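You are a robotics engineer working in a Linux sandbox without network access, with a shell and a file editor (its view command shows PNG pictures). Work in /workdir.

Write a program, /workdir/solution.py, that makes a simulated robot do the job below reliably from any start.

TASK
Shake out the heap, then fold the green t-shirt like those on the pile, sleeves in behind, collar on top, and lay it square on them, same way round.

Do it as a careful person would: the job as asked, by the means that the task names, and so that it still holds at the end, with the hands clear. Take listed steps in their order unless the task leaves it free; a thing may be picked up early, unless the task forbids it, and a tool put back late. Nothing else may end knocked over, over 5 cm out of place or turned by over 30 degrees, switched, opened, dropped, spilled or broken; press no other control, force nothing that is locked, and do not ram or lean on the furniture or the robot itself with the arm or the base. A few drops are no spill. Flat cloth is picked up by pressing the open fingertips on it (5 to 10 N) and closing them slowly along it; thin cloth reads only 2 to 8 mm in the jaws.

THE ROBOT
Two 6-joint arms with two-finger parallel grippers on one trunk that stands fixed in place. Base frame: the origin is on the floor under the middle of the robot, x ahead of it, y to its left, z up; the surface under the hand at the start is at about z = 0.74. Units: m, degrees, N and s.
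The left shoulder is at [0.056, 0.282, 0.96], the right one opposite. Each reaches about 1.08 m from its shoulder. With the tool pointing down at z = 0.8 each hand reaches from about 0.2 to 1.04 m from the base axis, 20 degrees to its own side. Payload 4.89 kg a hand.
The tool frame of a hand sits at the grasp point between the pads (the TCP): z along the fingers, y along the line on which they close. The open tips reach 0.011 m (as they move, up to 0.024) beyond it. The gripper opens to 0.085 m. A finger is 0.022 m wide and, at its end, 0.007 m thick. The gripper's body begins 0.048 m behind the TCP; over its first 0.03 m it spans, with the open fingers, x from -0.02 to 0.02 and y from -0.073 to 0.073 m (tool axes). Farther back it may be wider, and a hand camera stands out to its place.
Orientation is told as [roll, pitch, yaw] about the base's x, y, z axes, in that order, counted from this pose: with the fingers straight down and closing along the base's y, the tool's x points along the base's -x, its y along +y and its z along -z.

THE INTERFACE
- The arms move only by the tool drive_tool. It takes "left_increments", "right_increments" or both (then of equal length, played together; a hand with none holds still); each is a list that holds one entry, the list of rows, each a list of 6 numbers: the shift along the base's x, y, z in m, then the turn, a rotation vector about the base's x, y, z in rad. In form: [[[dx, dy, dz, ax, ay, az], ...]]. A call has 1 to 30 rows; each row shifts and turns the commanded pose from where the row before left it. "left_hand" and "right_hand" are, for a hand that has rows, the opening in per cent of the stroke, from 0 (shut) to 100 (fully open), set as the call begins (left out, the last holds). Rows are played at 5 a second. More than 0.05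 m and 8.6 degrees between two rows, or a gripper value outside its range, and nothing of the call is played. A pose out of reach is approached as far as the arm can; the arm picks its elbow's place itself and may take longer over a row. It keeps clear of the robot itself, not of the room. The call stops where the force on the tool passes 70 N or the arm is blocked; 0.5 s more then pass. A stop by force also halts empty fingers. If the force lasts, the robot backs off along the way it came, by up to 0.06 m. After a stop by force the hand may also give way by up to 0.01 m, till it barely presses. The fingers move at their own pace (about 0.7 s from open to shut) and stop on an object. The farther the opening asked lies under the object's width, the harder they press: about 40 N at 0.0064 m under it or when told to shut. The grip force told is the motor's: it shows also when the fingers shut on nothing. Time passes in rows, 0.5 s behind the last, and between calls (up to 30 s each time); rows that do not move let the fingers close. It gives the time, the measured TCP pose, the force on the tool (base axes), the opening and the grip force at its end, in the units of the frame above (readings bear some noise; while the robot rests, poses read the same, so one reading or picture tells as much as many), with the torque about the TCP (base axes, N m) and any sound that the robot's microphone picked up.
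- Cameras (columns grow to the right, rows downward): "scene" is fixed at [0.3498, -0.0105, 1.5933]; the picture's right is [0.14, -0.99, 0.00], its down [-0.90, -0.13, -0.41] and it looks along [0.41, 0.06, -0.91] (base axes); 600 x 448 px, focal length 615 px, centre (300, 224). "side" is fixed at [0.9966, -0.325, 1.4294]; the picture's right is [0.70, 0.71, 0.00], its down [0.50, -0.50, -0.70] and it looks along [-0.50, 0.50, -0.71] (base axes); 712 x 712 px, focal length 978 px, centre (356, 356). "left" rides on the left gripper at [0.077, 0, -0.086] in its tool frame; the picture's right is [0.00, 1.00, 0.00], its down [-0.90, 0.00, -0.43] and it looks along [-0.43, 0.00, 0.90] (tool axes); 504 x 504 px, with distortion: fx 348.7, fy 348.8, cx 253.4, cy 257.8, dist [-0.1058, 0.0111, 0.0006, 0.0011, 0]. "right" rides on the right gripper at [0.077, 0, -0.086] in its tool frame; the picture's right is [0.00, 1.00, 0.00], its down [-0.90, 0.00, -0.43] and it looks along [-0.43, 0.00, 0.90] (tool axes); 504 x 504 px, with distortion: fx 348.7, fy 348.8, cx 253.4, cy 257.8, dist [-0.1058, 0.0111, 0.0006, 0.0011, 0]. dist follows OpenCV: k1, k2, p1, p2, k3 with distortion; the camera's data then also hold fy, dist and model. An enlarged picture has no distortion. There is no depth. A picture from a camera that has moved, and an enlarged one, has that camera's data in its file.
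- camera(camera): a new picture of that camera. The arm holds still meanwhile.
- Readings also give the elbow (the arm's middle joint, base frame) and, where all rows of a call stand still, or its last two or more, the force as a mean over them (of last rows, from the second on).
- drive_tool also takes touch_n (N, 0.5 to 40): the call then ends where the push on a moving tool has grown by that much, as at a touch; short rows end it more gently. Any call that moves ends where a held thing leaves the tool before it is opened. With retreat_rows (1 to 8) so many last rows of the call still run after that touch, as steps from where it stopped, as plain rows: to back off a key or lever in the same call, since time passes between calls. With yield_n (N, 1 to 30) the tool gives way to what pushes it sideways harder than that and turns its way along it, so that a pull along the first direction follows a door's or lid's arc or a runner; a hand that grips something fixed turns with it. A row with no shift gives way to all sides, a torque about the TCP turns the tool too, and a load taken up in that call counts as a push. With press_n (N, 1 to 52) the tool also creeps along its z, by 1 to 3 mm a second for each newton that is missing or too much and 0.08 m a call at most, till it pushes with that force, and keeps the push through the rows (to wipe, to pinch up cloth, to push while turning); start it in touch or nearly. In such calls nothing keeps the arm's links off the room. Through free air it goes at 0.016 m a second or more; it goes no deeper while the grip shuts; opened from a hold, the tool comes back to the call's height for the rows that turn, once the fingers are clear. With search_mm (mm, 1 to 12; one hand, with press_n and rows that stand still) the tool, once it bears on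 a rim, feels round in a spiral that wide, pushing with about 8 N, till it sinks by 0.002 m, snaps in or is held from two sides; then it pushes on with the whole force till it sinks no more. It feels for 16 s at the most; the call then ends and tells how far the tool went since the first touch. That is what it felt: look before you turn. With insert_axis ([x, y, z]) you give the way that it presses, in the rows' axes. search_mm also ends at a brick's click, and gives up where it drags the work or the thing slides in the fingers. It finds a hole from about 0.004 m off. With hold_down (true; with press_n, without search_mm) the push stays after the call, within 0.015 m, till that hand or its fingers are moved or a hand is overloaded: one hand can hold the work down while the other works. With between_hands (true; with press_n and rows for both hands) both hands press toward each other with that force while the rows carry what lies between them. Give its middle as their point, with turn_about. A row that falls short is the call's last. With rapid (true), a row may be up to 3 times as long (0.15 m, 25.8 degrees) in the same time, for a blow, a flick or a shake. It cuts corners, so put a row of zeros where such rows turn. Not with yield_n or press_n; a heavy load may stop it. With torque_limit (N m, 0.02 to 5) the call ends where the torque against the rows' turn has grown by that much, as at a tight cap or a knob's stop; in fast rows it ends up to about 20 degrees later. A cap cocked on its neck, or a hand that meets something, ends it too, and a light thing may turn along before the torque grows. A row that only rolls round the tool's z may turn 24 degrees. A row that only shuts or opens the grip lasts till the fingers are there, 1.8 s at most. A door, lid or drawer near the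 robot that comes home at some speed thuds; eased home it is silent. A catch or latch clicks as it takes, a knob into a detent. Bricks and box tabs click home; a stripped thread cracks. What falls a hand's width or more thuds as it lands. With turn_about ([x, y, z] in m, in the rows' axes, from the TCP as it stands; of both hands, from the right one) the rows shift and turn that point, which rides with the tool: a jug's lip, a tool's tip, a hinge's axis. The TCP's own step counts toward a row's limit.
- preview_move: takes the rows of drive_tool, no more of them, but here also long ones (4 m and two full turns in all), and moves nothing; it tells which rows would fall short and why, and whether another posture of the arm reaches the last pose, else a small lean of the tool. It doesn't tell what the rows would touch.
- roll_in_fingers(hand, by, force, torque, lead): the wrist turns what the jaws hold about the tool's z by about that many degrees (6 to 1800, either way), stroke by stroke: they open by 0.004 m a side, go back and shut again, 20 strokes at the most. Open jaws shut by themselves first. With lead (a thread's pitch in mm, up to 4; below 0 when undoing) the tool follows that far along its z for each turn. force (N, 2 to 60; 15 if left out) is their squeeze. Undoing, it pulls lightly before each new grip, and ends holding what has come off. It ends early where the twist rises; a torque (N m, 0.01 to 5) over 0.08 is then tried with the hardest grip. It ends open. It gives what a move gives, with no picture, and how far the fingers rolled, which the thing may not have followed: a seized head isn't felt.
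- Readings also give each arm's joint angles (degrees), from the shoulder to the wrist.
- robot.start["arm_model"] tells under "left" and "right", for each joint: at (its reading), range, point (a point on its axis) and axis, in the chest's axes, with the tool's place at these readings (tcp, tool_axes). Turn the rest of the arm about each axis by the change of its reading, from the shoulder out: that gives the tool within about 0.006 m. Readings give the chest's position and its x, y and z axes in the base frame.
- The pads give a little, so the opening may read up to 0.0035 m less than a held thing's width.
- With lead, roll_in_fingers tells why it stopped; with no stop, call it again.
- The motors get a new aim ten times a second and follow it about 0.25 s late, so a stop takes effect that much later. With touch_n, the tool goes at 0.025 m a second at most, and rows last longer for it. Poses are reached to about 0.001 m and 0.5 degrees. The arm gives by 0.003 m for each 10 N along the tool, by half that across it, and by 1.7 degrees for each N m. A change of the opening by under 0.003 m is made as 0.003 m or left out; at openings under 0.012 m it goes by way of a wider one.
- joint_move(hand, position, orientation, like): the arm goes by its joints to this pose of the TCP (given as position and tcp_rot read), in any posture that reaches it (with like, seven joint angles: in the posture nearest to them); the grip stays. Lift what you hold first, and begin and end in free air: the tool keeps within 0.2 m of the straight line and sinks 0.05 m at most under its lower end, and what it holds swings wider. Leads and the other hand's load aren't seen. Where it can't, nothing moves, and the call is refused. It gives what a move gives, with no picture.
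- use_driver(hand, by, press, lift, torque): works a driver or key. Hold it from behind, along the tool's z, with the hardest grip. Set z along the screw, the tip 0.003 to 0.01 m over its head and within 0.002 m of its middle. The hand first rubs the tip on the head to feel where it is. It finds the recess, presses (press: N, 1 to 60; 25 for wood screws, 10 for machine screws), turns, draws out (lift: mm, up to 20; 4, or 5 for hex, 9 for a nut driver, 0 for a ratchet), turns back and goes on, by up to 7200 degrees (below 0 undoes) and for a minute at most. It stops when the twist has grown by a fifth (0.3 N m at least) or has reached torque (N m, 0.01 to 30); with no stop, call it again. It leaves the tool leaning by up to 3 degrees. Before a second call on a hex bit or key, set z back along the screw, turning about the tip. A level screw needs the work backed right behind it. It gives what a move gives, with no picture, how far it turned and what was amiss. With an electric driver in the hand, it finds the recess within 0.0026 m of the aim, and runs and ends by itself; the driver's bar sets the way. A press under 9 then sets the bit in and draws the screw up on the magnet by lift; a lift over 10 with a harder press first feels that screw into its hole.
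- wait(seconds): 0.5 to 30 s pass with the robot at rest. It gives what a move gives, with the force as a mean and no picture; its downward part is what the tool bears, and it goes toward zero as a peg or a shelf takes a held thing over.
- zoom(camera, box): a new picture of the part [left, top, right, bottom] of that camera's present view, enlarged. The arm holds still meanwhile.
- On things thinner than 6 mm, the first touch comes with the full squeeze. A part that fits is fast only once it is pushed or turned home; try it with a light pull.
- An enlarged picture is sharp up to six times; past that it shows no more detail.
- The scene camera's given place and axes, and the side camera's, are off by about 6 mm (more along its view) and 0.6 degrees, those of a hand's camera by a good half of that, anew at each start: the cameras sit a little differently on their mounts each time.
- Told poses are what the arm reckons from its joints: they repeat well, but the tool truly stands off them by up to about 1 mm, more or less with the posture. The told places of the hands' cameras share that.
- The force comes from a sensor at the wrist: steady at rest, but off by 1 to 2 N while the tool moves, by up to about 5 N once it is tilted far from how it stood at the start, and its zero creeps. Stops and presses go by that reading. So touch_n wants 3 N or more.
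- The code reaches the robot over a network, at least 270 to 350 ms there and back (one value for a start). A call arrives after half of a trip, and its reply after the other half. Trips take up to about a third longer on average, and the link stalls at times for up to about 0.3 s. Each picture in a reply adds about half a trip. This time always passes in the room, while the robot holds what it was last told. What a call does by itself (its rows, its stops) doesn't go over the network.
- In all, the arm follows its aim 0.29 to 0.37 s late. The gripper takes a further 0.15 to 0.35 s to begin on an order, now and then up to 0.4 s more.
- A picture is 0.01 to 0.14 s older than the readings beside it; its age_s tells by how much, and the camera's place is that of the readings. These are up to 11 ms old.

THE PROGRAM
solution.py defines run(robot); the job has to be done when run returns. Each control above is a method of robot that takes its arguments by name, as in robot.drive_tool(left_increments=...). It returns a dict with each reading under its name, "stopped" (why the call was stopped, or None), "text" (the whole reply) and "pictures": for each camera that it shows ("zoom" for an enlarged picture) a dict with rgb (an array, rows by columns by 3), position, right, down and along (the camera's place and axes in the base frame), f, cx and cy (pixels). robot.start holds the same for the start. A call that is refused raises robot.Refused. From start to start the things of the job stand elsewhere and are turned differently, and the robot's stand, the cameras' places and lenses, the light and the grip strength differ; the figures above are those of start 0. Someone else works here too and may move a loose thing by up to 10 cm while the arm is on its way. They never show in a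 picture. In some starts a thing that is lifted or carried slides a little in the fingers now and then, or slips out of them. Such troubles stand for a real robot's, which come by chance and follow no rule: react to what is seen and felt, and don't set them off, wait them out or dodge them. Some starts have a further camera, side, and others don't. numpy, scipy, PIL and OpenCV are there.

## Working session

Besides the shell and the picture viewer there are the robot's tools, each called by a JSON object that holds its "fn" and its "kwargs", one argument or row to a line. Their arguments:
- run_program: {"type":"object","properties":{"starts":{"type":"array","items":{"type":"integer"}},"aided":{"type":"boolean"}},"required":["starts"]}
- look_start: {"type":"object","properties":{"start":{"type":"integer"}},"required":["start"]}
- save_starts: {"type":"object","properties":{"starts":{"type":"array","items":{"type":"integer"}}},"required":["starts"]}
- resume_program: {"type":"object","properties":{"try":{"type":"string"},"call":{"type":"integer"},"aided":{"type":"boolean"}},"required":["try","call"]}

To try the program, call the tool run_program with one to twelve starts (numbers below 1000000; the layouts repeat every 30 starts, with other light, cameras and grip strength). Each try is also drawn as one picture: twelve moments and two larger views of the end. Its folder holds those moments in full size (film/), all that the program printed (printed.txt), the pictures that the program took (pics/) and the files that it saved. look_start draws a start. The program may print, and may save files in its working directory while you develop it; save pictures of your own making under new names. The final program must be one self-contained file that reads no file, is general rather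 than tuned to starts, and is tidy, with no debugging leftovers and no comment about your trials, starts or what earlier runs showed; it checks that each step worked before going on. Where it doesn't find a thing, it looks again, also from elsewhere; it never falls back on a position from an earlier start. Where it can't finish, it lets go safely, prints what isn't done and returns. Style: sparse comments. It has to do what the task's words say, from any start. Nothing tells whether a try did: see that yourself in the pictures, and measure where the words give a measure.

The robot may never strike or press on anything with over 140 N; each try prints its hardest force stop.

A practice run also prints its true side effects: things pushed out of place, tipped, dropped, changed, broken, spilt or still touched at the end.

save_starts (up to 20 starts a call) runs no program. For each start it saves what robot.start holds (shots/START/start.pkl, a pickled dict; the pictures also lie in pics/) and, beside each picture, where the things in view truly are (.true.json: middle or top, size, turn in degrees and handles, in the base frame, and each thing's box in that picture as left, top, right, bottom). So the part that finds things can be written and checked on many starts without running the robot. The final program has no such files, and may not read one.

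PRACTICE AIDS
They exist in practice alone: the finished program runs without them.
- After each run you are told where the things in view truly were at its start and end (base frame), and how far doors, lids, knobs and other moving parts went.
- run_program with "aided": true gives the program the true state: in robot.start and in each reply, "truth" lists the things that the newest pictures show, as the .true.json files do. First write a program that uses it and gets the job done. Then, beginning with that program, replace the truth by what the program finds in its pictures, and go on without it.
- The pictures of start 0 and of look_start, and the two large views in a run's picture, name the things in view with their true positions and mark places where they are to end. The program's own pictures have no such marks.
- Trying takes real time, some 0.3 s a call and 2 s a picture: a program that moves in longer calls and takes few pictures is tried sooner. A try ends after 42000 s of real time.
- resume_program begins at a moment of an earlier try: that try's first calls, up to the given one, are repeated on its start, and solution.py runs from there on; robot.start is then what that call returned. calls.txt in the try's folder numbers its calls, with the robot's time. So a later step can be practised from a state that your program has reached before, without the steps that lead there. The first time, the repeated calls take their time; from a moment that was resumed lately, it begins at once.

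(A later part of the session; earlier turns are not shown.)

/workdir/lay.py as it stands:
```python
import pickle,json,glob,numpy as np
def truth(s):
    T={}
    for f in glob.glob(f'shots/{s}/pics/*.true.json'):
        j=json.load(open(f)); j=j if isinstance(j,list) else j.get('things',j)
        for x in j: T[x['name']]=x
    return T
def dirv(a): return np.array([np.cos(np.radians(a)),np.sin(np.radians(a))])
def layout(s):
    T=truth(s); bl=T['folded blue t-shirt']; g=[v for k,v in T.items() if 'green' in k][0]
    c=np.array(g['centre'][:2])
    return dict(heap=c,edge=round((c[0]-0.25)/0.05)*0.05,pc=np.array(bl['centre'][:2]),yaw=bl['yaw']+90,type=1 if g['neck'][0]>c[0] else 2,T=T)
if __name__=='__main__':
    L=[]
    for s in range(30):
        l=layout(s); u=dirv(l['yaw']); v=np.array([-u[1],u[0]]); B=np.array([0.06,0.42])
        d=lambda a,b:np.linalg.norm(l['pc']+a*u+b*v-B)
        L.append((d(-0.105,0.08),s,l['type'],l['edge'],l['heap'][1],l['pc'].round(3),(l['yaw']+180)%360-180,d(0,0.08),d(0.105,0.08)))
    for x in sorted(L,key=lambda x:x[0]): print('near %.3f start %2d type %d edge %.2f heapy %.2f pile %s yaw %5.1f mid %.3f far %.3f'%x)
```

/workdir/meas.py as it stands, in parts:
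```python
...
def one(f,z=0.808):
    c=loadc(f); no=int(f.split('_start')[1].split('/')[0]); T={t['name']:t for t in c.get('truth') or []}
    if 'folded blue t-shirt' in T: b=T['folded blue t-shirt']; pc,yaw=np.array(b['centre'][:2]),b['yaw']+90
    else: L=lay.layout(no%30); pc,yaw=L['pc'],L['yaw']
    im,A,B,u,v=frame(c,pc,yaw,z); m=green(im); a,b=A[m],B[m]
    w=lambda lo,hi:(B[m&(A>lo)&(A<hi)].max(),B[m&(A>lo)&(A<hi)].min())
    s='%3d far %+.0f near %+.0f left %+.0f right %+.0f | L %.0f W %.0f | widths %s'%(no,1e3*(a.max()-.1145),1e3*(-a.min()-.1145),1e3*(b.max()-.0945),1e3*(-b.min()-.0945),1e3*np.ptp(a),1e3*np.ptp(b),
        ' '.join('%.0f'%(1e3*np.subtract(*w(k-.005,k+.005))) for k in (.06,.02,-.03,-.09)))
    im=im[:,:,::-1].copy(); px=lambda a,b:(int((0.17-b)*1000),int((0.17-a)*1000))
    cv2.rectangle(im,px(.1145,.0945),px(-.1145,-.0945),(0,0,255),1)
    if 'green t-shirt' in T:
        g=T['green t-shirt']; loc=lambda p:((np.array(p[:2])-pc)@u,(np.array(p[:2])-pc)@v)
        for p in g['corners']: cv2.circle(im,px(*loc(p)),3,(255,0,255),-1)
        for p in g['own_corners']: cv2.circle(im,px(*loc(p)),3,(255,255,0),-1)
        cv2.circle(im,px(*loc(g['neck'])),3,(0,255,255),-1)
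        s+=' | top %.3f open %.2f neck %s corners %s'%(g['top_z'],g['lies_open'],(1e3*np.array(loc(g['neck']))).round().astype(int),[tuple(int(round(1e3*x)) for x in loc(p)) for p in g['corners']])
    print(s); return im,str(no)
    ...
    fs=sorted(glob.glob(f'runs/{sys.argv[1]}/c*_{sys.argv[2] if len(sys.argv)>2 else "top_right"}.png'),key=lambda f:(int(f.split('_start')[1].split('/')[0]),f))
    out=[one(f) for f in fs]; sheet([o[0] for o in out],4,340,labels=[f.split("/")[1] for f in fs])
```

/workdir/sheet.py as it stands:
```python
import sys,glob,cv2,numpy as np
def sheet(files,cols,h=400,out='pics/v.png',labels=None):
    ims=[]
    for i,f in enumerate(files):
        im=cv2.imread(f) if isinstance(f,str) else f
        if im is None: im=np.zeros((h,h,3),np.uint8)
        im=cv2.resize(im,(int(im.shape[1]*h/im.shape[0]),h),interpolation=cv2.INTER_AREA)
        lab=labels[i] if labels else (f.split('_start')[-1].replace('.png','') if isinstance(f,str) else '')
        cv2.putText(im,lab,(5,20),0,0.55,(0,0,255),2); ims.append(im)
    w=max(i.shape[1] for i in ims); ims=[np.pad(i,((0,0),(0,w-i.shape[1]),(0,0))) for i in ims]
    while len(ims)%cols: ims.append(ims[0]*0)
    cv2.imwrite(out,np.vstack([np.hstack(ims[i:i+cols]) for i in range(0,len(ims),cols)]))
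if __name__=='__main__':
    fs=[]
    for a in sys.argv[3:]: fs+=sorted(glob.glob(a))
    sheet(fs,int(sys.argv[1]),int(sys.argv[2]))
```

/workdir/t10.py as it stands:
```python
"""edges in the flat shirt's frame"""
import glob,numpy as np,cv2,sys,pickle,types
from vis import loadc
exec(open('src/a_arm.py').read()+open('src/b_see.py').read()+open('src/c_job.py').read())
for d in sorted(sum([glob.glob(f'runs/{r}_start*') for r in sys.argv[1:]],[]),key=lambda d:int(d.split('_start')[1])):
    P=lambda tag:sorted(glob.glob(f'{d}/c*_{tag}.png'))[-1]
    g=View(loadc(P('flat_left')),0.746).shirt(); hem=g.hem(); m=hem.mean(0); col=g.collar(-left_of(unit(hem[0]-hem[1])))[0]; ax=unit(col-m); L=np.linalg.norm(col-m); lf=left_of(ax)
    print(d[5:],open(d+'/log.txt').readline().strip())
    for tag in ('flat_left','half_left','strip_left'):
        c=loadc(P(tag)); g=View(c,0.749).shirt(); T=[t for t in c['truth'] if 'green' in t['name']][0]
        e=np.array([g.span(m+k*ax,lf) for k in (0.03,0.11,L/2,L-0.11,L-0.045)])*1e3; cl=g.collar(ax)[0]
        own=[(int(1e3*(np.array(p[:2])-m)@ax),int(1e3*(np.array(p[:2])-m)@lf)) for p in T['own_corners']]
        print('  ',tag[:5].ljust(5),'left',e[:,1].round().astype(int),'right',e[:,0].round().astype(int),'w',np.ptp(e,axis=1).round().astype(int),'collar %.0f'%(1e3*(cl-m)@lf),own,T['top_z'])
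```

```bash
cd /workdir && python3 - <<'E'
s=open('meas.py').read()
s=s.replace("""sheet([o[0] for o in out],4,340,labels=[f.split("/")[1] for f in fs])""","""sheet([o[0][25:-25,25:-25].copy() for o in out],int(sys.argv[3]) if len(sys.argv)>3 else 4,290,labels=[f.split("_start")[1][:-10] for f in fs])""")
s=s.replace("pc,yaw=np.array(b['centre'][:2]),b['yaw']+90","pc,yaw=np.array(b['centre'][:2]),b['yaw']+90")
open('meas.py','w').write(s)
E
OMP_NUM_THREADS=1 python3 meas.py '014_*' 'top?_right' 6; head -qn1 runs/014_*/log.txt | cut -c1-120
```

```text
  4 far -12 near -4 left -5 right +1 | L 213 W 185 | widths 185 183 170 154 | top 0.831 open 0.25 neck [94 -2] corners [(-107, 68), (-106, -77), (90, -95), (87, 88)]
  4 far -10 near -4 left -7 right -3 | L 215 W 179 | widths 177 176 168 155 | top 0.832 open 0.25 neck [93 -1] corners [(-107, 67), (-105, -79), (97, -81), (87, 89)]
  4 far -11 near -6 left -13 right -2 | L 212 W 174 | widths 174 169 165 156 | top 0.833 open 0.24 neck [89 -4] corners [(-106, 68), (-105, -80), (84, -94), (86, 83)]
  5 far -13 near -7 left +0 right -1 | L 209 W 188 | widths 187 182 166 159 | top 0.834 open 0.25 neck [ 89 -10] corners [(-104, 76), (-104, -77), (80, -89), (83, 89)]
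  5 far -13 near -8 left -3 right -6 | L 208 W 180 | widths 176 177 167 159 | top 0.834 open 0.24 neck [ 86 -10] corners [(-97, 84), (-104, -78), (81, -86), (84, 87)]
  5 far -15 near -8 left -5 right -15 | L 206 W 169 | widths 164 168 164 158 | top 0.839 open 0.23 neck [71 -6] corners [(-100, 86), (-103, -78), (80, -76), (86, 81)]
 11 far +0 near -14 left -1 right +6 | L 215 W 194 | widths 191 190 179 173 | top 0.834 open 0.26 neck [ 96 -16] corners [(-99, 92), (-103, -83), (106, -85), (92, 79)]
 11 far +0 near -14 left -3 right -4 | L 215 W 182 | widths 177 178 175 175 | top 0.834 open 0.26 neck [ 95 -14] corners [(-99, 92), (-101, -86), (105, -81), (100, 70)]
 11 far -1 near -15 left -5 right -5 | L 213 W 179 | widths 168 171 171 177 | top 0.835 open 0.25 neck [ 95 -12] corners [(-97, 93), (-99, -87), (104, -79), (94, 73)]
 13 far +1 near -5 left -6 right +15 | L 225 W 198 | widths 198 191 176 165 | top 0.830 open 0.26 neck [102   4] corners [(-104, 83), (-103, -80), (81, -102), (97, 86)]
 13 far +0 near -5 left -6 right +8 | L 224 W 191 | widths 190 188 176 166 | top 0.830 open 0.26 neck [101   4] corners [(-104, 84), (-102, -81), (98, -81), (96, 85)]
 13 far +0 near -7 left -8 right -1 | L 222 W 180 | widths 174 178 173 170 | top 0.832 open 0.26 neck [101   5] corners [(-102, 84), (-99, -84), (91, -84), (96, 85)]
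 15 far +0 near -12 left -20 right +14 | L 217 W 183 | widths 182 173 162 148 | top 0.829 open 0.25 neck [101  -4] corners [(-100, -78), (90, -98), (97, 77), (-104, 68)]
 15 far +1 near -12 left -22 right +8 | L 218 W 175 | widths 175 170 161 149 | top 0.829 open 0.24 neck [99 -2] corners [(-100, -78), (95, -88), (97, 77), (-104, 68)]
 15 far +3 near -12 left -25 right -0 | L 220 W 164 | widths 162 160 157 149 | top 0.833 open 0.23 neck [97  4] corners [(-103, 70), (-97, -81), (97, -78), (90, 81)]
 18 far -12 near -5 left -10 right +8 | L 212 W 187 | widths 187 185 172 156 | top 0.838 open 0.25 neck [ 87 -13] corners [(-109, -77), (75, -96), (98, 76), (-98, 73)]
 18 far -12 near -5 left -11 right +5 | L 212 W 183 | widths 180 179 170 157 | top 0.838 open 0.24 neck [ 87 -13] corners [(-109, -77), (80, -89), (92, 82), (-98, 73)]
 18 far -11 near -5 left -16 right +1 | L 213 W 174 | widths 172 172 167 157 | top 0.839 open 0.23 neck [ 86 -14] corners [(-96, 76), (-109, -78), (80, -87), (100, 64)]
 23 far -12 near -11 left -10 right -12 | L 206 W 167 | widths 161 165 159 153 | top 0.846 open 0.22 neck [90  3] corners [(-100, 74), (-91, -77), (94, -74), (92, 80)]
 23 far -12 near -10 left -10 right -12 | L 207 W 167 | widths 159 164 159 154 | top 0.846 open 0.22 neck [90  3] corners [(-100, 74), (-91, -77), (94, -72), (92, 80)]
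 23 far -12 near -8 left -11 right -16 | L 209 W 162 | widths 150 156 157 154 | top 0.847 open 0.21 neck [90 13] corners [(-102, 74), (-90, -78), (96, -62), (92, 80)]
 24 far -8 near -18 left -8 right -8 | L 203 W 173 | widths 173 168 159 151 | top 0.832 open 0.24 neck [98  7] corners [(-96, -68), (85, -91), (97, 88), (-99, 77)]
 24 far -6 near -18 left -11 right -14 | L 205 W 164 | widths 160 163 157 152 | top 0.832 open 0.24 neck [99  8] corners [(-96, -68), (104, -67), (94, 86), (-99, 77)]
 24 far -5 near -17 left -11 right -15 | L 207 W 163 | widths 162 158 157 152 | top 0.832 open 0.24 neck [100   8] corners [(-97, -69), (103, -68), (101, 79), (-100, 78)]
 25 far -6 near -11 left +5 right -0 | L 212 W 194 | widths 192 186 164 152 | top 0.830 open 0.26 neck [94 -3] corners [(-103, 74), (-102, -78), (94, -94), (100, 100)]
 25 far -4 near -12 left +0 right -10 | L 213 W 179 | widths 174 176 161 153 | top 0.834 open 0.25 neck [93 -4] corners [(-103, 75), (-101, -79), (107, -73), (95, 96)]
 25 far -4 near -13 left -6 right -16 | L 212 W 167 | widths 162 164 157 154 | top 0.837 open 0.24 neck [94  0] corners [(-101, 76), (-99, -82), (108, -65), (94, 89)]
 26 far -1 near -5 left -10 right +8 | L 223 W 187 | widths 186 181 171 168 | top 0.831 open 0.25 neck [101   4] corners [(-105, 81), (-91, -83), (103, -79), (96, 89)]
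 26 far -1 near -5 left -10 right +3 | L 223 W 182 | widths 177 179 169 168 | top 0.831 open 0.25 neck [101   5] corners [(-105, 81), (-91, -83), (104, -76), (96, 88)]
 26 far -1 near -6 left -15 right +1 | L 222 W 175 | widths 174 173 167 170 | top 0.829 open 0.25 neck [102   2] corners [(-103, 82), (-91, -86), (103, -77), (101, 80)]
 27 far +4 near -15 left -4 right +1 | L 218 W 186 | widths 186 177 163 155 | top 0.832 open 0.26 neck [103   3] corners [(-100, 74), (-103, -77), (90, -97), (85, 94)]
 27 far +3 near -15 left -5 right +1 | L 217 W 185 | widths 181 174 164 156 | top 0.832 open 0.25 neck [103   2] corners [(-100, 75), (-103, -77), (88, -98), (90, 88)]
 27 far +3 near -16 left -6 right -2 | L 216 W 181 | widths 181 173 164 158 | top 0.832 open 0.26 neck [103   4] corners [(-99, 76), (-103, -78), (89, -95), (94, 82)]
 29 far +0 near -15 left +1 right +8 | L 214 W 198 | widths 197 186 166 152 | top 0.834 open 0.26 neck [101  -3] corners [(-102, 71), (-96, -79), (100, -100), (89, 103)]
 29 far +1 near -16 left -5 right +2 | L 214 W 186 | widths 182 181 166 153 | top 0.834 open 0.26 neck [101  -3] corners [(-102, 71), (-96, -79), (98, -96), (91, 93)]
 29 far -1 near -18 left -17 right -4 | L 210 W 168 | widths 166 168 161 154 | top 0.841 open 0.24 neck [94 -9] corners [(-99, 75), (-96, -80), (99, -91), (101, 75)]
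11 {'PUSH': [{'half': 0.074, 'drop': 0.015}, {'half': 0.06, 'drop': 0.015}]}
13 {'PUSH': [{'half': 0.074, 'splay': 28}, {'half': 0.06, 'splay': 28}]}
15 {'PUSH': [{'half': 0.074}, {'half': 0.06}]}
18 {'PUSH': [{'half': 0.074, 'splay': 28}, {'half': 0.06, 'splay': 28}]}
23 {'PUSH': [{'half': 0.074}, {'half': 0.06}]}
24 {'PUSH': [{'half': 0.074, 'drop': 0.015}, {'half': 0.06, 'drop': 0.015}]}
25 {'PUSH': [{'half': 0.074}, {'half': 0.06}]}
26 {'PUSH': [{'half': 0.074, 'splay': 28}, {'half': 0.06, 'splay': 28}]}
27 {'PUSH': [{'half': 0.074, 'drop': 0.015}, {'half': 0.06, 'drop': 0.015}]}
29 {'PUSH': [{'half': 0.074, 'splay': 28}, {'half': 0.06, 'splay': 28}]}
4 {'PUSH': [{'half': 0.074, 'drop': 0.015}, {'half': 0.06, 'drop': 0.015}]}
5 {'PUSH': [{'half': 0.074}, {'half': 0.06}]}
```

View /workdir/pics/v.png

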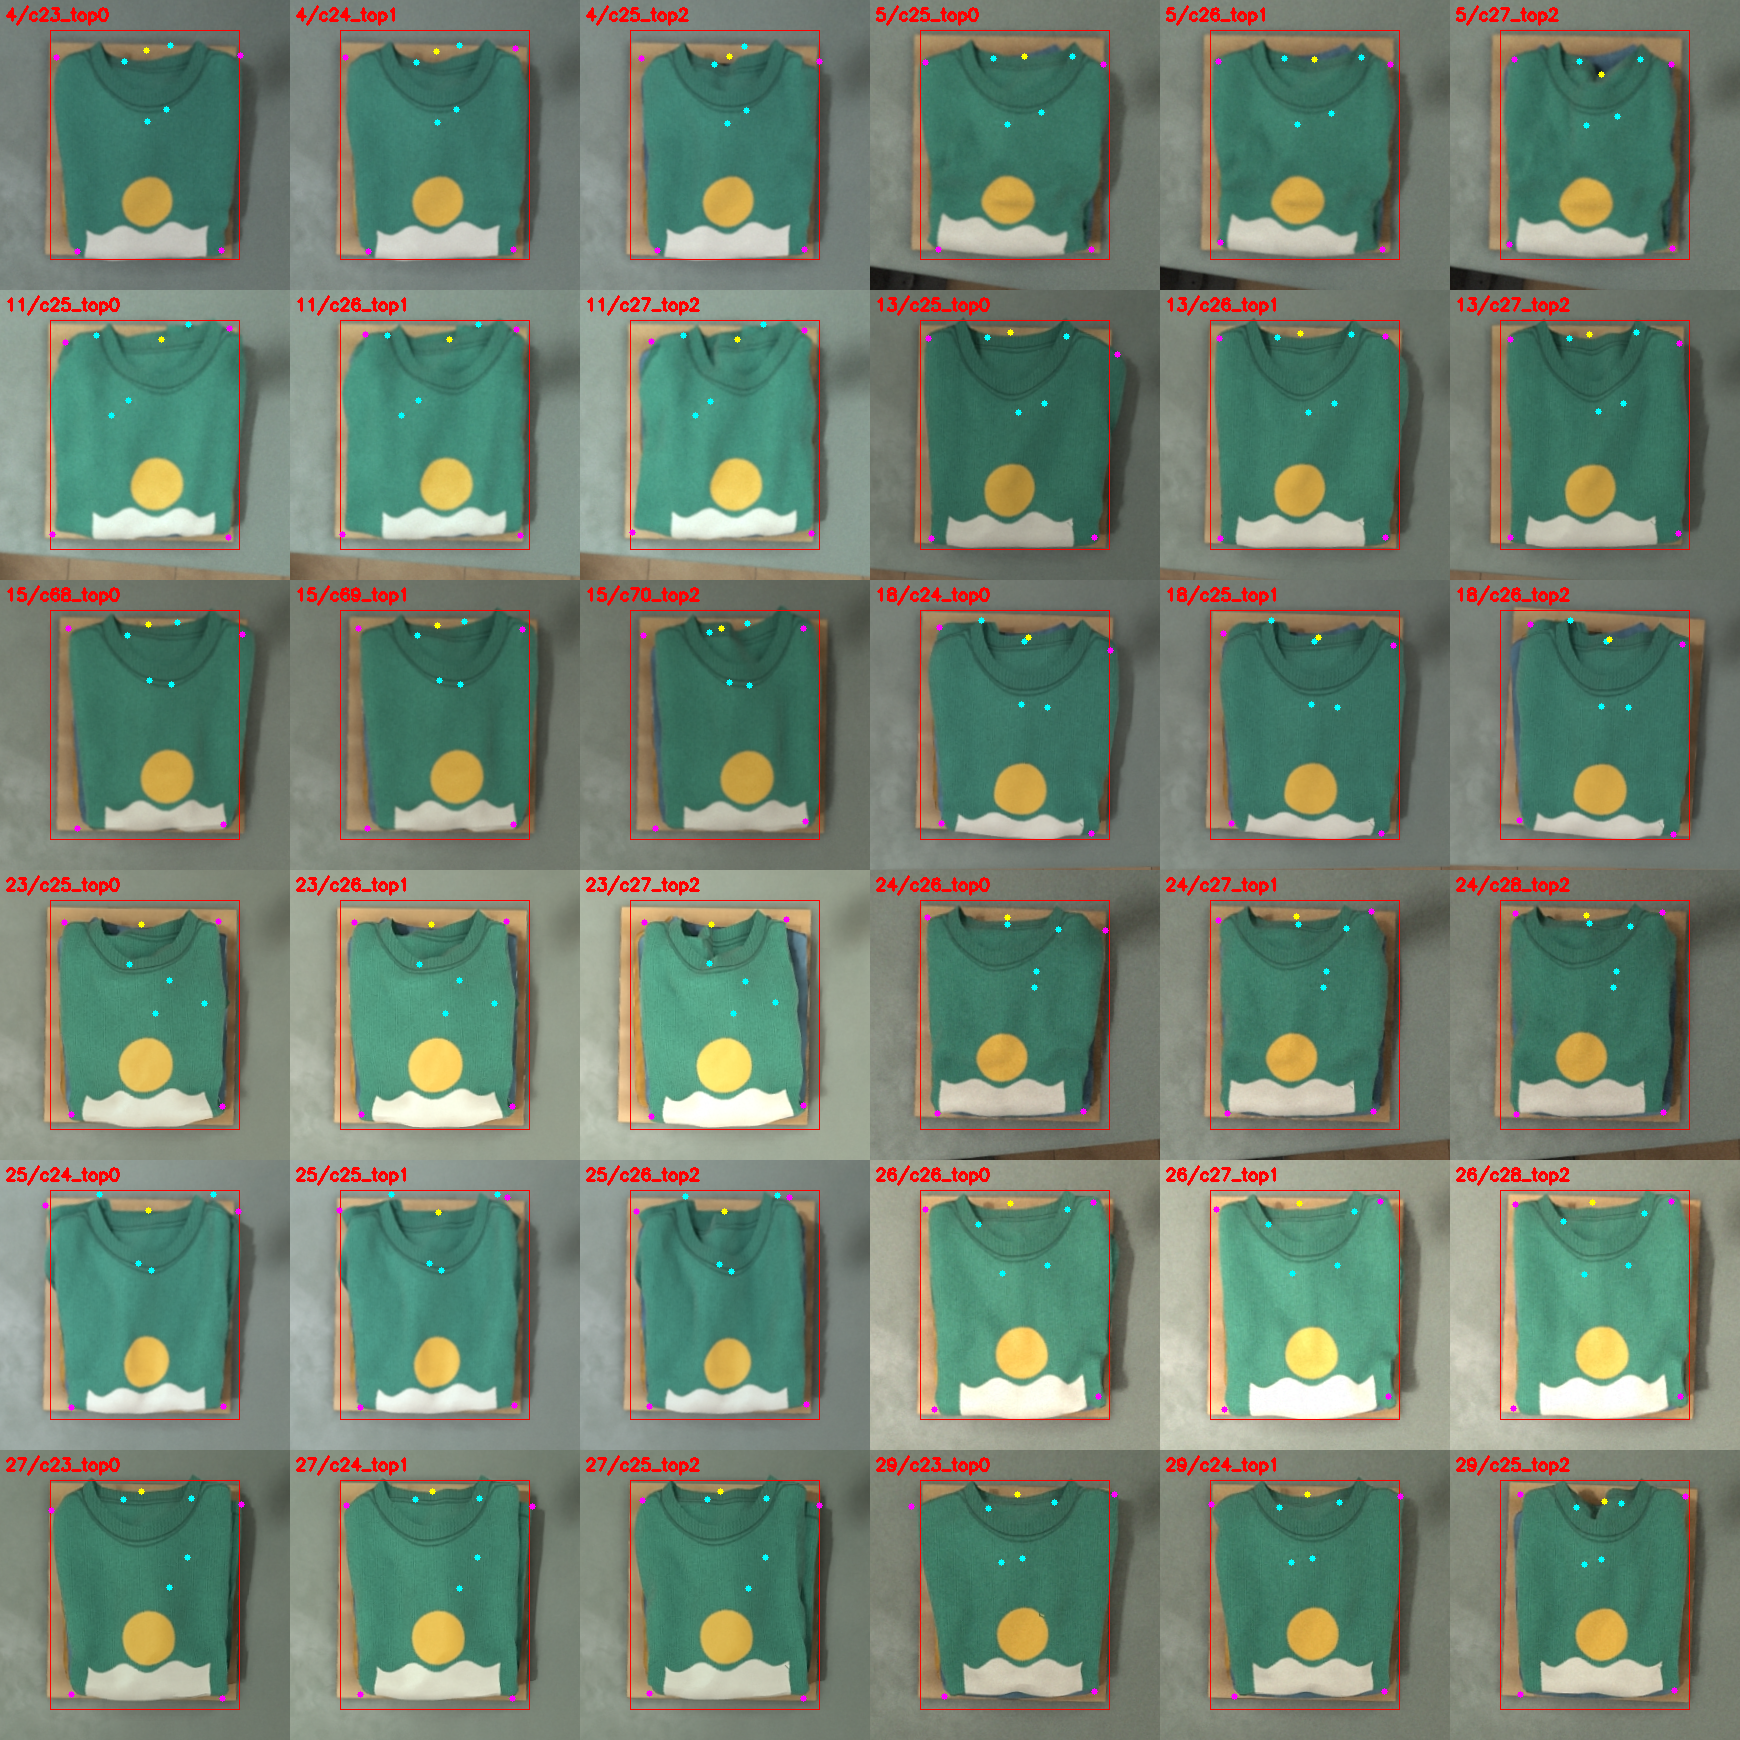

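```bash
cd /workdir && python3 sheet.py 4 420 'runs/014_start*/c*_low_right.png'; grep -h "square_up" runs/014_start{23,13,18,5}/log.txt | cut -c1-190 | grep "0.79"
```

```text
77 square_up n=8 t=150.1 r=3208 | [0.744, -0.298, 0.79, 3, -29, -85] F[0.1, 0.1, -0.3] op63.7 | [0.75, -0.467, 0.79, 0, 8, 92] F[0.3, -0.4, 0.5] op63.2 
82 square_up n=9 t=163.2 r=3338 | [0.743, -0.313, 0.79, 3, -33, -85] F[1.0, 0.7, 2.4] op63.7 | [0.75, -0.454, 0.79, 0, 8, 93] F[0.4, -0.8, 0.3] op63.2 
77 square_up n=8 t=162.4 r=3176 | [0.686, -0.296, 0.79, 3, -28, -83] F[0.4, -0.3, -0.1] op63.1 | [0.706, -0.466, 0.789, -3, 28, 97] F[-0.9, 0.5, 0.7] op63.1 
82 square_up n=9 t=175.2 r=3331 | [0.687, -0.31, 0.79, 3, -28, -84] F[0.6, -0.6, 0.7] op63.1 | [0.704, -0.453, 0.789, -3, 28, 97] F[-0.9, 0.6, 2.0] op63.1 
75 square_up n=8 t=162.6 r=3437 | [0.748, -0.159, 0.791, 0, -28, -90] F[-0.2, -0.3, -1.5] op62.8 | [0.747, -0.329, 0.79, 0, 28, 90] F[1.0, 1.4, 0.6] op63.2 
80 square_up n=9 t=174.9 r=3553 | [0.747, -0.174, 0.789, 0, -28, -91] F[-0.3, -0.2, -0.8] op63.2 | [0.746, -0.316, 0.79, 0, 28, 89] F[1.3, 0.4, 1.0] op63.2 
80 square_up n=8 t=168.5 r=3725 | [0.378, -0.278, 0.79, 3, -22, -82] F[0.3, 1.4, -2.5] op63.2 | [0.41, -0.445, 0.79, -1, 8, 101] F[0.4, -0.9, 1.0] op62.8 
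85 square_up n=9 t=178.3 r=3786 | [0.381, -0.291, 0.789, 4, -26, -82] F[-0.5, 1.1, -1.7] op63.2 | [0.407, -0.431, 0.79, -1, 8, 101] F[0.3, -1.0, 0.0] op62.8 
```

View /workdir/pics/v.png

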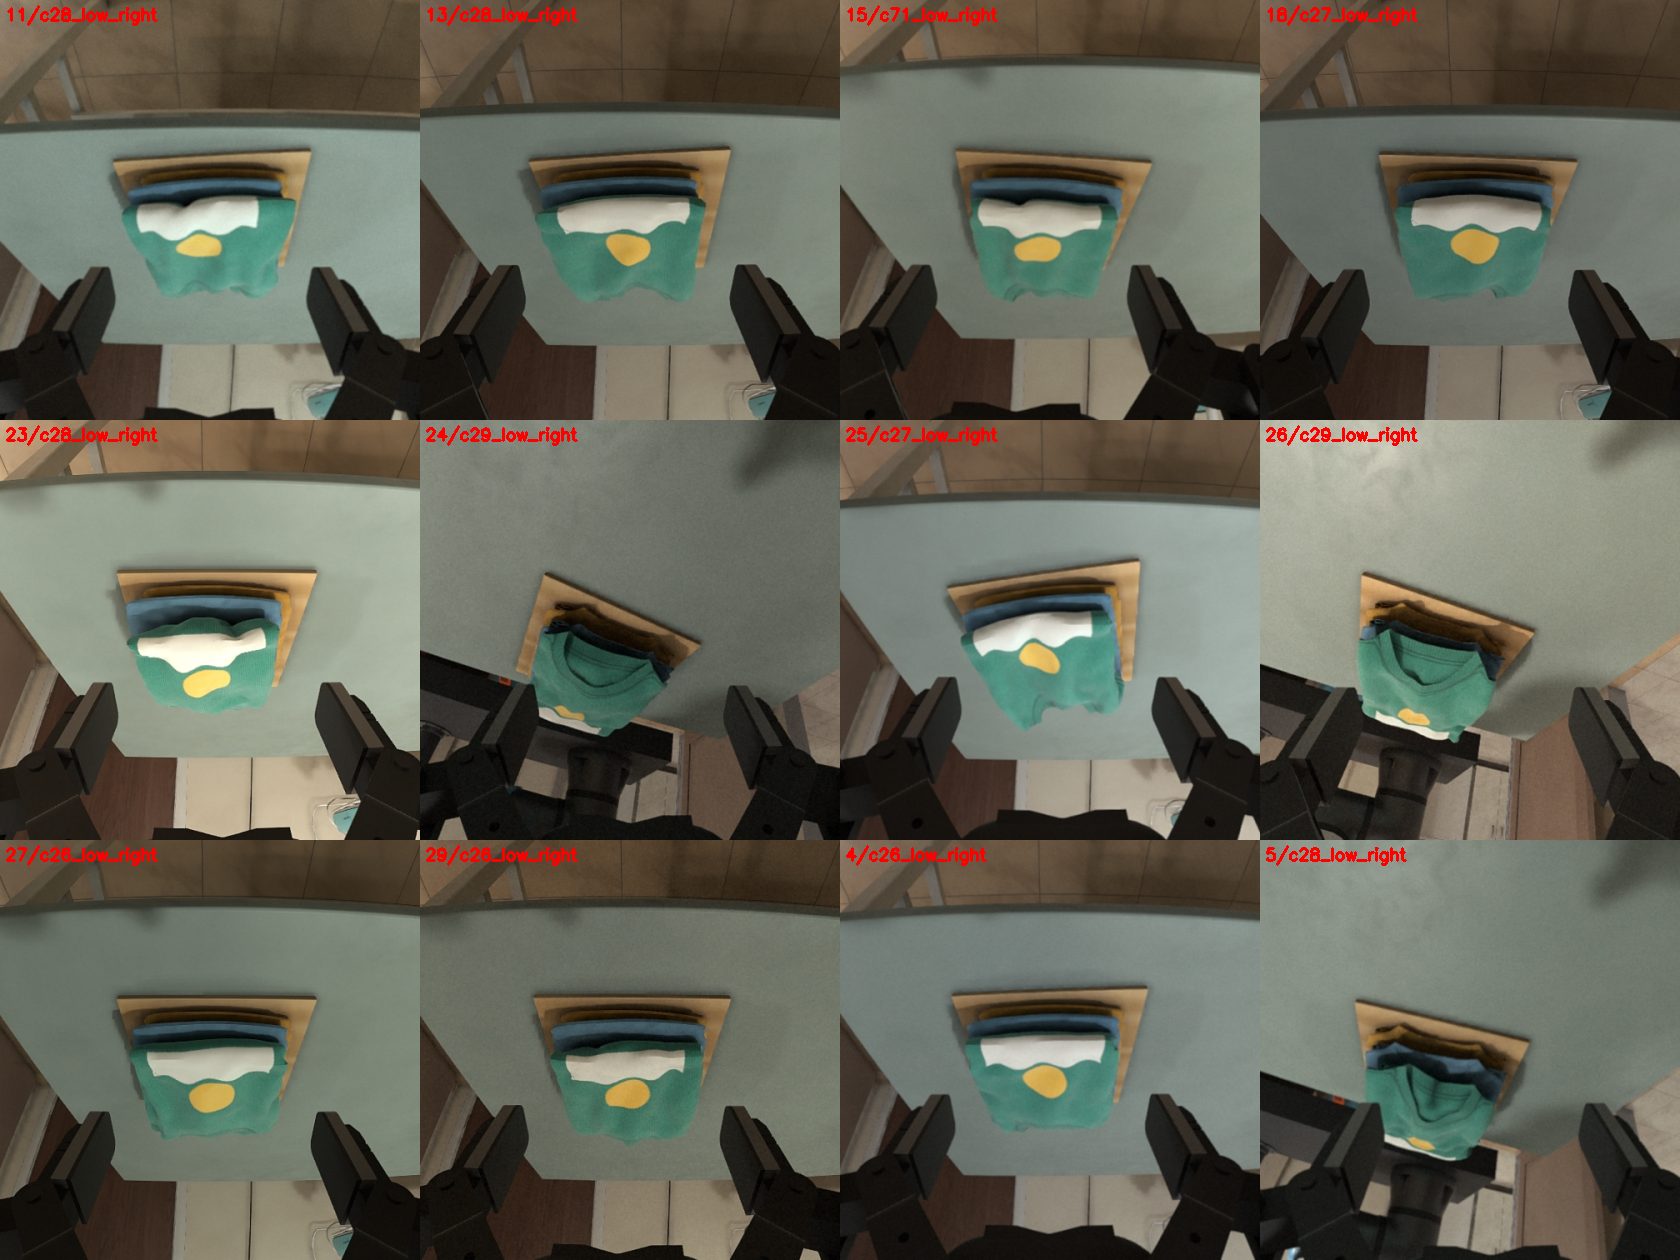

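```bash
cd /workdir && OMP_NUM_THREADS=1 python3 t10.py 014 | grep -v "flat_\|half_" | cut -c1-200 | grep -v "^014" ; grep -A1 "stack" runs/014_start23/log.txt | cut -c1-200; grep -h "stack.pinch n=1\|stack.carry" runs/014_start*/log.txt | cut -c1-190
```

```text
   strip left [93 92 89 86 88] right [-79 -78 -75 -74 -74] w [172 170 164 160 162] collar 9 [(10, 20), (9, -24), (344, -23), (328, -22)] 0.771
   strip left [78 81 82 80 77] right [-88 -87 -86 -80 -79] w [166 168 168 160 156] collar -0 [(0, 24), (0, -38), (326, -34), (320, 10)] 0.768
   strip left [85 83 86 89 85] right [-87 -81 -82 -81 -83] w [172 164 168 170 168] collar -1 [(-3, 44), (0, -44), (323, -23), (320, 28)] 0.769
   strip left [80 80 80 76 72] right [-92 -92 -92 -88 -88] w [172 172 172 164 160] collar -2 [(3, 21), (3, -28), (333, -30), (336, 14)] 0.77
   strip left [80 83 81 80 79] right [-80 -75 -75 -74 -77] w [160 158 156 154 156] collar -3 [(-4, 9), (0, -17), (335, -37), (319, 12)] 0.773
   strip left [88 89 83 80 77] right [-79 -76 -75 -76 -79] w [166 166 158 156 156] collar -2 [(-4, 28), (-11, -20), (322, -37), (319, 2)] 0.772
   strip left [84 83 81 78 76] right [-78 -75 -75 -84 -72] w [162 158 156 162 148] collar 0 [(-3, 21), (3, -33), (319, -65), (326, -1)] 0.772
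   strip left [74 77 79 78 75] right [-90 -87 -81 -84 -83] w [164 164 160 162 158] collar 1 [(7, 23), (1, -41), (336, -27), (338, 6)] 0.77
   strip left [92 92 89 85 89] right [-78 -74 -75 -77 -77] w [170 166 164 162 166] collar 0 [(-2, 25), (-1, -32), (333, -17), (318, 6)] 0.77
   strip left [96 96 92 82 77] right [-79 -78 -78 -78 -81] w [176 174 170 160 158] collar -1 [(9, 34), (2, -19), (333, -35), (316, 3)] 0.774
   strip left [85 85 83 80 79] right [-87 -81 -77 -78 -75] w [172 166 160 158 154] collar -0 [(-2, 23), (0, -28), (315, -50), (309, -27)] 0.772
   strip left [92 94 87 79 75] right [-70 -68 -71 -79 -77] w [162 162 158 158 152] collar -10 [(3, 39), (5, -31), (337, -29), (315, 10)] 0.771
57 stack.locate_pile n=4 t=108.8 r=2301 | [0.499, 0.419, 1.051, -1, 0, 0] F[-0.3, -0.4, 0.3] op84.8 | [0.742, -0.384, 1.087, -8, 0, 0] F[0.1, 0.2, 0.2] op85.1 
58 cam c19_locate_pile_right 
--
59 stack.locate_pile n=7 t=111.8 r=2310 | [0.5, 0.42, 1.051, 0, 0, 0] F[0.0, -0.1, 0.0] op84.8 | [0.71, -0.416, 1.068, 0, 8, -90] F[0.1, -0.1, 0.5] op85.1 
60 cam c20_locate_pile_right 
--
61 stack.locate_pile n=13 t=116.1 r=2324 | [0.5, 0.42, 1.05, 0, 0, 0] F[0.3, -0.1, -0.1] op84.8 | [0.71, -0.352, 1.067, 0, -8, 90] F[-0.3, 0.5, -0.2] op85.1 
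62 cam c21_locate_pile_right 
--
63 stack.pinch n=7 t=120.2 r=2337 | [0.744, 0.061, 0.85, 0, -20, -91] F[0.0, -0.1, 0.1] op60.0 | [0.744, -0.047, 0.85, 0, 19, 89] F[0.8, -0.6, 1.0] op60.0 
64 cam c22_pinch_left 
--
66 stack.pinch n=4 t=124.0 r=2389 | [0.745, 0.059, 0.759, 0, -19, -91] F[0.1, 0.0, 0.5] op60.0 | [0.742, -0.044, 0.758, 0, 19, 89] F[0.8, -0.4, 0.9] op60.0 
67 stack.pinch n=3 t=125.6 r=2434 | [0.744, 0.057, 0.745, 0, -19, -91] F[0.2, 0.5, 1.0] op60.0 | [0.743, -0.042, 0.748, 0, 19, 89] F[1.2, -0.8, 1.3] op60.0 
68 stack.pinch n=1 t=129.6 r=2597 | [0.745, 0.056, 0.749, 0, -20, -91] F[-1.2, 0.4, 9.5] op6.7 | [0.743, -0.041, 0.748, 0, 20, 89] F[0.6, -0.7, 8.3] op6.7 
69 stack.carry n=17 t=134.1 r=2819 | [0.776, -0.334, 1.02, 35, -29, -87] F[0.6, 0.8, -0.3] op6.4 | [0.78, -0.43, 1.021, 24, 19, 92] F[1.0, -0.2, 0.6] op6.4 
70 stack.carry n=9 t=137.0 r=3015 | [0.63, -0.34, 0.82, 32, -21, -87] F[1.0, 0.6, 0.0] op6.4 | [0.633, -0.437, 0.819, 29, 23, 92] F[1.3, -0.6, 2.0] op6.4 
71 stack.let_go n=6 t=139.8 r=3155 | [0.608, -0.326, 0.97, 32, -21, -87] F[0.6, 0.5, -0.3] op30.4 | [0.614, -0.451, 0.97, 29, 22, 92] F[0.6, -0.7, 1.2] op30.4 
72  n=7 t=142.4 r=3162 | [0.5, 0.42, 1.05, 0, 0, 0] F[0.0, -0.2, -0.3] op30.4 | [0.744, -0.385, 1.145, -8, 0, 0] F[-0.3, -0.1, -0.3] op85.1 
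68 stack.pinch n=1 t=137.3 r=2778 | [0.841, 0.249, 0.746, 0, -12, -91] F[-1.3, -0.5, 8.7] op7.2 | [0.838, 0.14, 0.75, 1, 22, 87] F[-0.7, -0.5, 10.0] op8.9 
69 stack.carry n=15 t=141.3 r=2976 | [0.875, -0.072, 1.014, 27, -17, -83] F[-0.5, 1.5, -2.3] op6.5 | [0.888, -0.181, 1.015, 23, 22, 95] F[1.6, 0.7, -0.6] op7.6 
70 stack.carry n=11 t=144.6 r=3123 | [0.662, -0.095, 0.815, 32, -16, -83] F[0.3, 0.8, -1.6] op6.5 | [0.674, -0.203, 0.814, 27, 23, 96] F[2.5, 0.5, 0.5] op7.6 
68 stack.pinch n=1 t=139.8 r=2553 | [0.746, 0.05, 0.75, 0, -17, -90] F[1.3, -0.3, 8.6] op7.6 | [0.746, -0.062, 0.749, 1, 17, 90] F[0.2, 1.5, 8.6] op6.9 
69 stack.carry n=16 t=144.9 r=2794 | [0.787, -0.314, 1.023, 36, -26, -83] F[-0.5, -1.1, 0.0] op7.1 | [0.799, -0.426, 1.024, 22, 20, 96] F[-1.4, 1.0, 1.4] op6.4 
70 stack.carry n=11 t=148.1 r=2970 | [0.575, -0.34, 0.823, 34, -16, -83] F[0.3, -0.7, 0.6] op7.1 | [0.587, -0.45, 0.823, 28, 21, 97] F[-1.1, 0.5, 1.9] op6.4 
64 stack.pinch n=1 t=131.2 r=2757 | [0.691, 0.081, 0.749, 1, -19, -89] F[0.5, 1.1, 8.9] op7.6 | [0.692, -0.024, 0.749, 0, 18, 91] F[-0.3, 1.6, 8.3] op7.2 
65 stack.carry n=16 t=135.3 r=3019 | [0.796, -0.286, 1.015, 30, -25, -92] F[1.5, 1.0, -0.5] op6.7 | [0.793, -0.391, 1.015, 25, 17, 88] F[-0.4, 1.5, -0.4] op7.2 
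66 stack.carry n=11 t=138.6 r=3188 | [0.584, -0.277, 0.815, 30, -22, -92] F[1.7, 0.7, 0.4] op6.7 | [0.579, -0.382, 0.814, 30, 19, 88] F[0.0, 2.3, -0.6] op7.2 
236 stack.pinch n=1 t=514.4 r=9968 | [0.697, 0.078, 0.749, 0, -20, -92] F[-0.9, 1.8, 9.6] op6.5 | [0.694, -0.018, 0.749, 1, 20, 88] F[-1.5, -0.4, 9.8] op7.2 
237 stack.carry n=16 t=518.7 r=10088 | [0.797, -0.29, 1.015, 30, -26, -92] F[1.4, 1.2, -0.4] op6.0 | [0.793, -0.387, 1.015, 25, 18, 88] F[-0.7, 1.5, -0.5] op6.7 
238 stack.carry n=11 t=521.9 r=10228 | [0.583, -0.281, 0.815, 30, -24, -92] F[1.5, 0.8, -0.1] op6.0 | [0.579, -0.377, 0.814, 31, 20, 87] F[-0.1, 1.3, 0.8] op6.7 
66 stack.pinch n=1 t=142.1 r=2946 | [0.797, 0.137, 0.749, 1, -19, -89] F[0.6, -0.6, 8.5] op7.6 | [0.8, 0.038, 0.749, 0, 19, 91] F[1.6, 0.2, 8.8] op6.3 
67 stack.carry n=16 t=146.4 r=3157 | [0.845, -0.195, 1.021, 25, -22, -90] F[0.2, -1.0, -3.5] op6.7 | [0.844, -0.296, 1.023, 25, 20, 89] F[0.9, 2.4, 0.7] op6.3 
68 stack.carry n=11 t=149.7 r=3293 | [0.631, -0.194, 0.822, 30, -22, -91] F[0.5, -1.5, -2.9] op6.7 | [0.631, -0.292, 0.822, 30, 21, 89] F[1.3, 2.3, 1.5] op6.3 
68 stack.pinch n=1 t=129.6 r=2597 | [0.745, 0.056, 0.749, 0, -20, -91] F[-1.2, 0.4, 9.5] op6.7 | [0.743, -0.041, 0.748, 0, 20, 89] F[0.6, -0.7, 8.3] op6.7 
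69 stack.carry n=17 t=134.1 r=2819 | [0.776, -0.334, 1.02, 35, -29, -87] F[0.6, 0.8, -0.3] op6.4 | [0.78, -0.43, 1.021, 24, 19, 92] F[1.0, -0.2, 0.6] op6.4 
70 stack.carry n=9 t=137.0 r=3015 | [0.63, -0.34, 0.82, 32, -21, -87] F[1.0, 0.6, 0.0] op6.4 | [0.633, -0.437, 0.819, 29, 23, 92] F[1.3, -0.6, 2.0] op6.4 
70 stack.pinch n=1 t=132.6 r=2667 | [0.697, 0.044, 0.749, 0, -19, -91] F[-0.2, 0.7, 9.7] op7.2 | [0.696, -0.059, 0.749, 0, 19, 89] F[1.1, 1.2, 8.2] op6.7 
71 stack.carry n=17 t=137.0 r=2930 | [0.5, -0.287, 1.01, 8, -20, -95] F[-0.6, 0.0, -0.4] op6.5 | [0.49, -0.39, 1.011, 12, 19, 85] F[1.0, 1.6, 0.7] op6.7 
72 stack.carry n=10 t=140.2 r=3108 | [0.287, -0.267, 0.81, -7, -24, -95] F[1.0, -0.9, 1.5] op6.7 | [0.278, -0.37, 0.81, -6, 19, 85] F[1.9, 0.7, 1.3] op6.7 
66 stack.pinch n=1 t=137.8 r=2703 | [0.701, 0.115, 0.748, 1, -18, -89] F[0.9, -1.9, 9.1] op7.1 | [0.702, 0.008, 0.749, 0, 18, 91] F[0.0, 1.8, 7.8] op8.4 
67 stack.carry n=16 t=142.1 r=2986 | [0.763, -0.252, 1.014, 28, -14, -78] F[1.4, -0.9, -1.5] op6.3 | [0.786, -0.356, 1.014, 20, 24, 102] F[-0.6, 0.7, -0.8] op8.0 
68 stack.carry n=11 t=145.2 r=3170 | [0.555, -0.296, 0.814, 34, -13, -77] F[1.9, -0.8, -1.0] op6.3 | [0.578, -0.401, 0.814, 25, 26, 103] F[0.3, 0.8, -0.6] op8.0 
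70 stack.pinch n=1 t=152.5 r=2898 | [0.693, 0.071, 0.749, 0, -17, -90] F[-0.2, 0.1, 8.3] op6.1 | [0.694, -0.039, 0.747, 0, 17, 90] F[1.3, -0.8, 8.2] op5.7 
71 stack.carry n=18 t=157.2 r=3103 | [0.548, -0.325, 1.025, 10, -18, -88] F[0.3, 0.1, -0.1] op6.1 | [0.553, -0.435, 1.024, 9, 19, 92] F[-0.2, -1.4, -2.2] op5.7 
72 stack.carry n=10 t=160.3 r=3233 | [0.335, -0.333, 0.824, -13, -28, -88] F[-0.3, -0.3, -0.6] op6.1 | [0.34, -0.443, 0.824, 0, 17, 92] F[0.4, -1.1, -1.3] op5.7 
64 stack.pinch n=1 t=126.8 r=2442 | [0.698, 0.08, 0.749, 1, -19, -89] F[0.5, -1.0, 8.1] op7.2 | [0.7, -0.021, 0.748, 0, 19, 91] F[-1.7, 0.8, 9.8] op7.2 
65 stack.carry n=16 t=131.0 r=2614 | [0.794, -0.283, 1.018, 30, -24, -88] F[0.1, -1.0, -0.2] op6.8 | [0.798, -0.383, 1.019, 24, 20, 92] F[-0.5, -0.2, 0.8] op6.8 
66 stack.carry n=11 t=134.1 r=2783 | [0.58, -0.289, 0.818, 31, -21, -87] F[0.9, -0.4, 0.2] op6.8 | [0.583, -0.39, 0.818, 29, 22, 92] F[0.7, 0.4, 0.8] op6.8 
64 stack.pinch n=1 t=132.8 r=3026 | [0.696, 0.078, 0.748, 0, -20, -93] F[2.3, -0.3, 9.6] op6.8 | [0.69, -0.02, 0.748, 1, 19, 87] F[0.7, -0.5, 8.8] op6.8 
65 stack.carry n=16 t=137.0 r=3200 | [0.791, -0.281, 1.016, 30, -23, -87] F[2.3, 0.1, 0.3] op6.5 | [0.796, -0.38, 1.017, 24, 20, 93] F[-1.5, -0.5, -2.7] op6.5 
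66 stack.carry n=11 t=140.2 r=3339 | [0.579, -0.289, 0.815, 31, -21, -87] F[3.1, 0.0, 0.7] op6.5 | [0.582, -0.387, 0.815, 29, 23, 92] F[-0.1, -1.5, -1.5] op6.5 
64 stack.pinch n=1 t=135.8 r=2525 | [0.69, 0.095, 0.748, 0, -18, -90] F[-0.1, -1.0, 9.3] op6.7 | [0.691, -0.011, 0.749, 0, 18, 90] F[0.3, 1.7, 9.5] op6.4 
65 stack.carry n=16 t=140.0 r=2703 | [0.777, -0.265, 1.013, 28, -18, -85] F[0.9, 1.1, -0.9] op6.4 | [0.787, -0.371, 1.013, 23, 21, 95] F[-1.9, -0.3, 0.2] op6.1 
66 stack.carry n=11 t=143.2 r=2964 | [0.565, -0.285, 0.812, 31, -18, -85] F[1.4, 0.9, -0.3] op6.4 | [0.574, -0.39, 0.812, 28, 23, 95] F[-1.4, 0.1, 0.5] op6.1 
68 stack.pinch n=1 t=138.2 r=2818 | [0.696, 0.048, 0.748, 1, -18, -89] F[-1.6, 0.0, 8.3] op6.8 | [0.698, -0.058, 0.749, 0, 18, 91] F[-1.4, -0.8, 9.4] op4.4 
71 stack.pinch n=1 t=147.8 r=3348 | [0.696, 0.049, 0.748, 1, -20, -89] F[-0.5, 1.5, 8.5] op6.8 | [0.699, -0.06, 0.749, 0, 17, 91] F[-0.8, -0.7, 8.5] op7.6 
72 stack.carry n=17 t=152.1 r=3502 | [0.487, -0.288, 1.017, 13, -16, -80] F[-0.9, 1.0, -2.6] op6.4 | [0.506, -0.396, 1.018, 6, 20, 100] F[0.2, -0.1, 0.9] op7.6 
73 stack.carry n=10 t=155.1 r=3609 | [0.276, -0.327, 0.816, -22, -34, -80] F[1.8, 0.4, -2.5] op6.4 | [0.296, -0.434, 0.816, -10, 9, 100] F[0.4, -0.8, 0.7] op7.6 
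```

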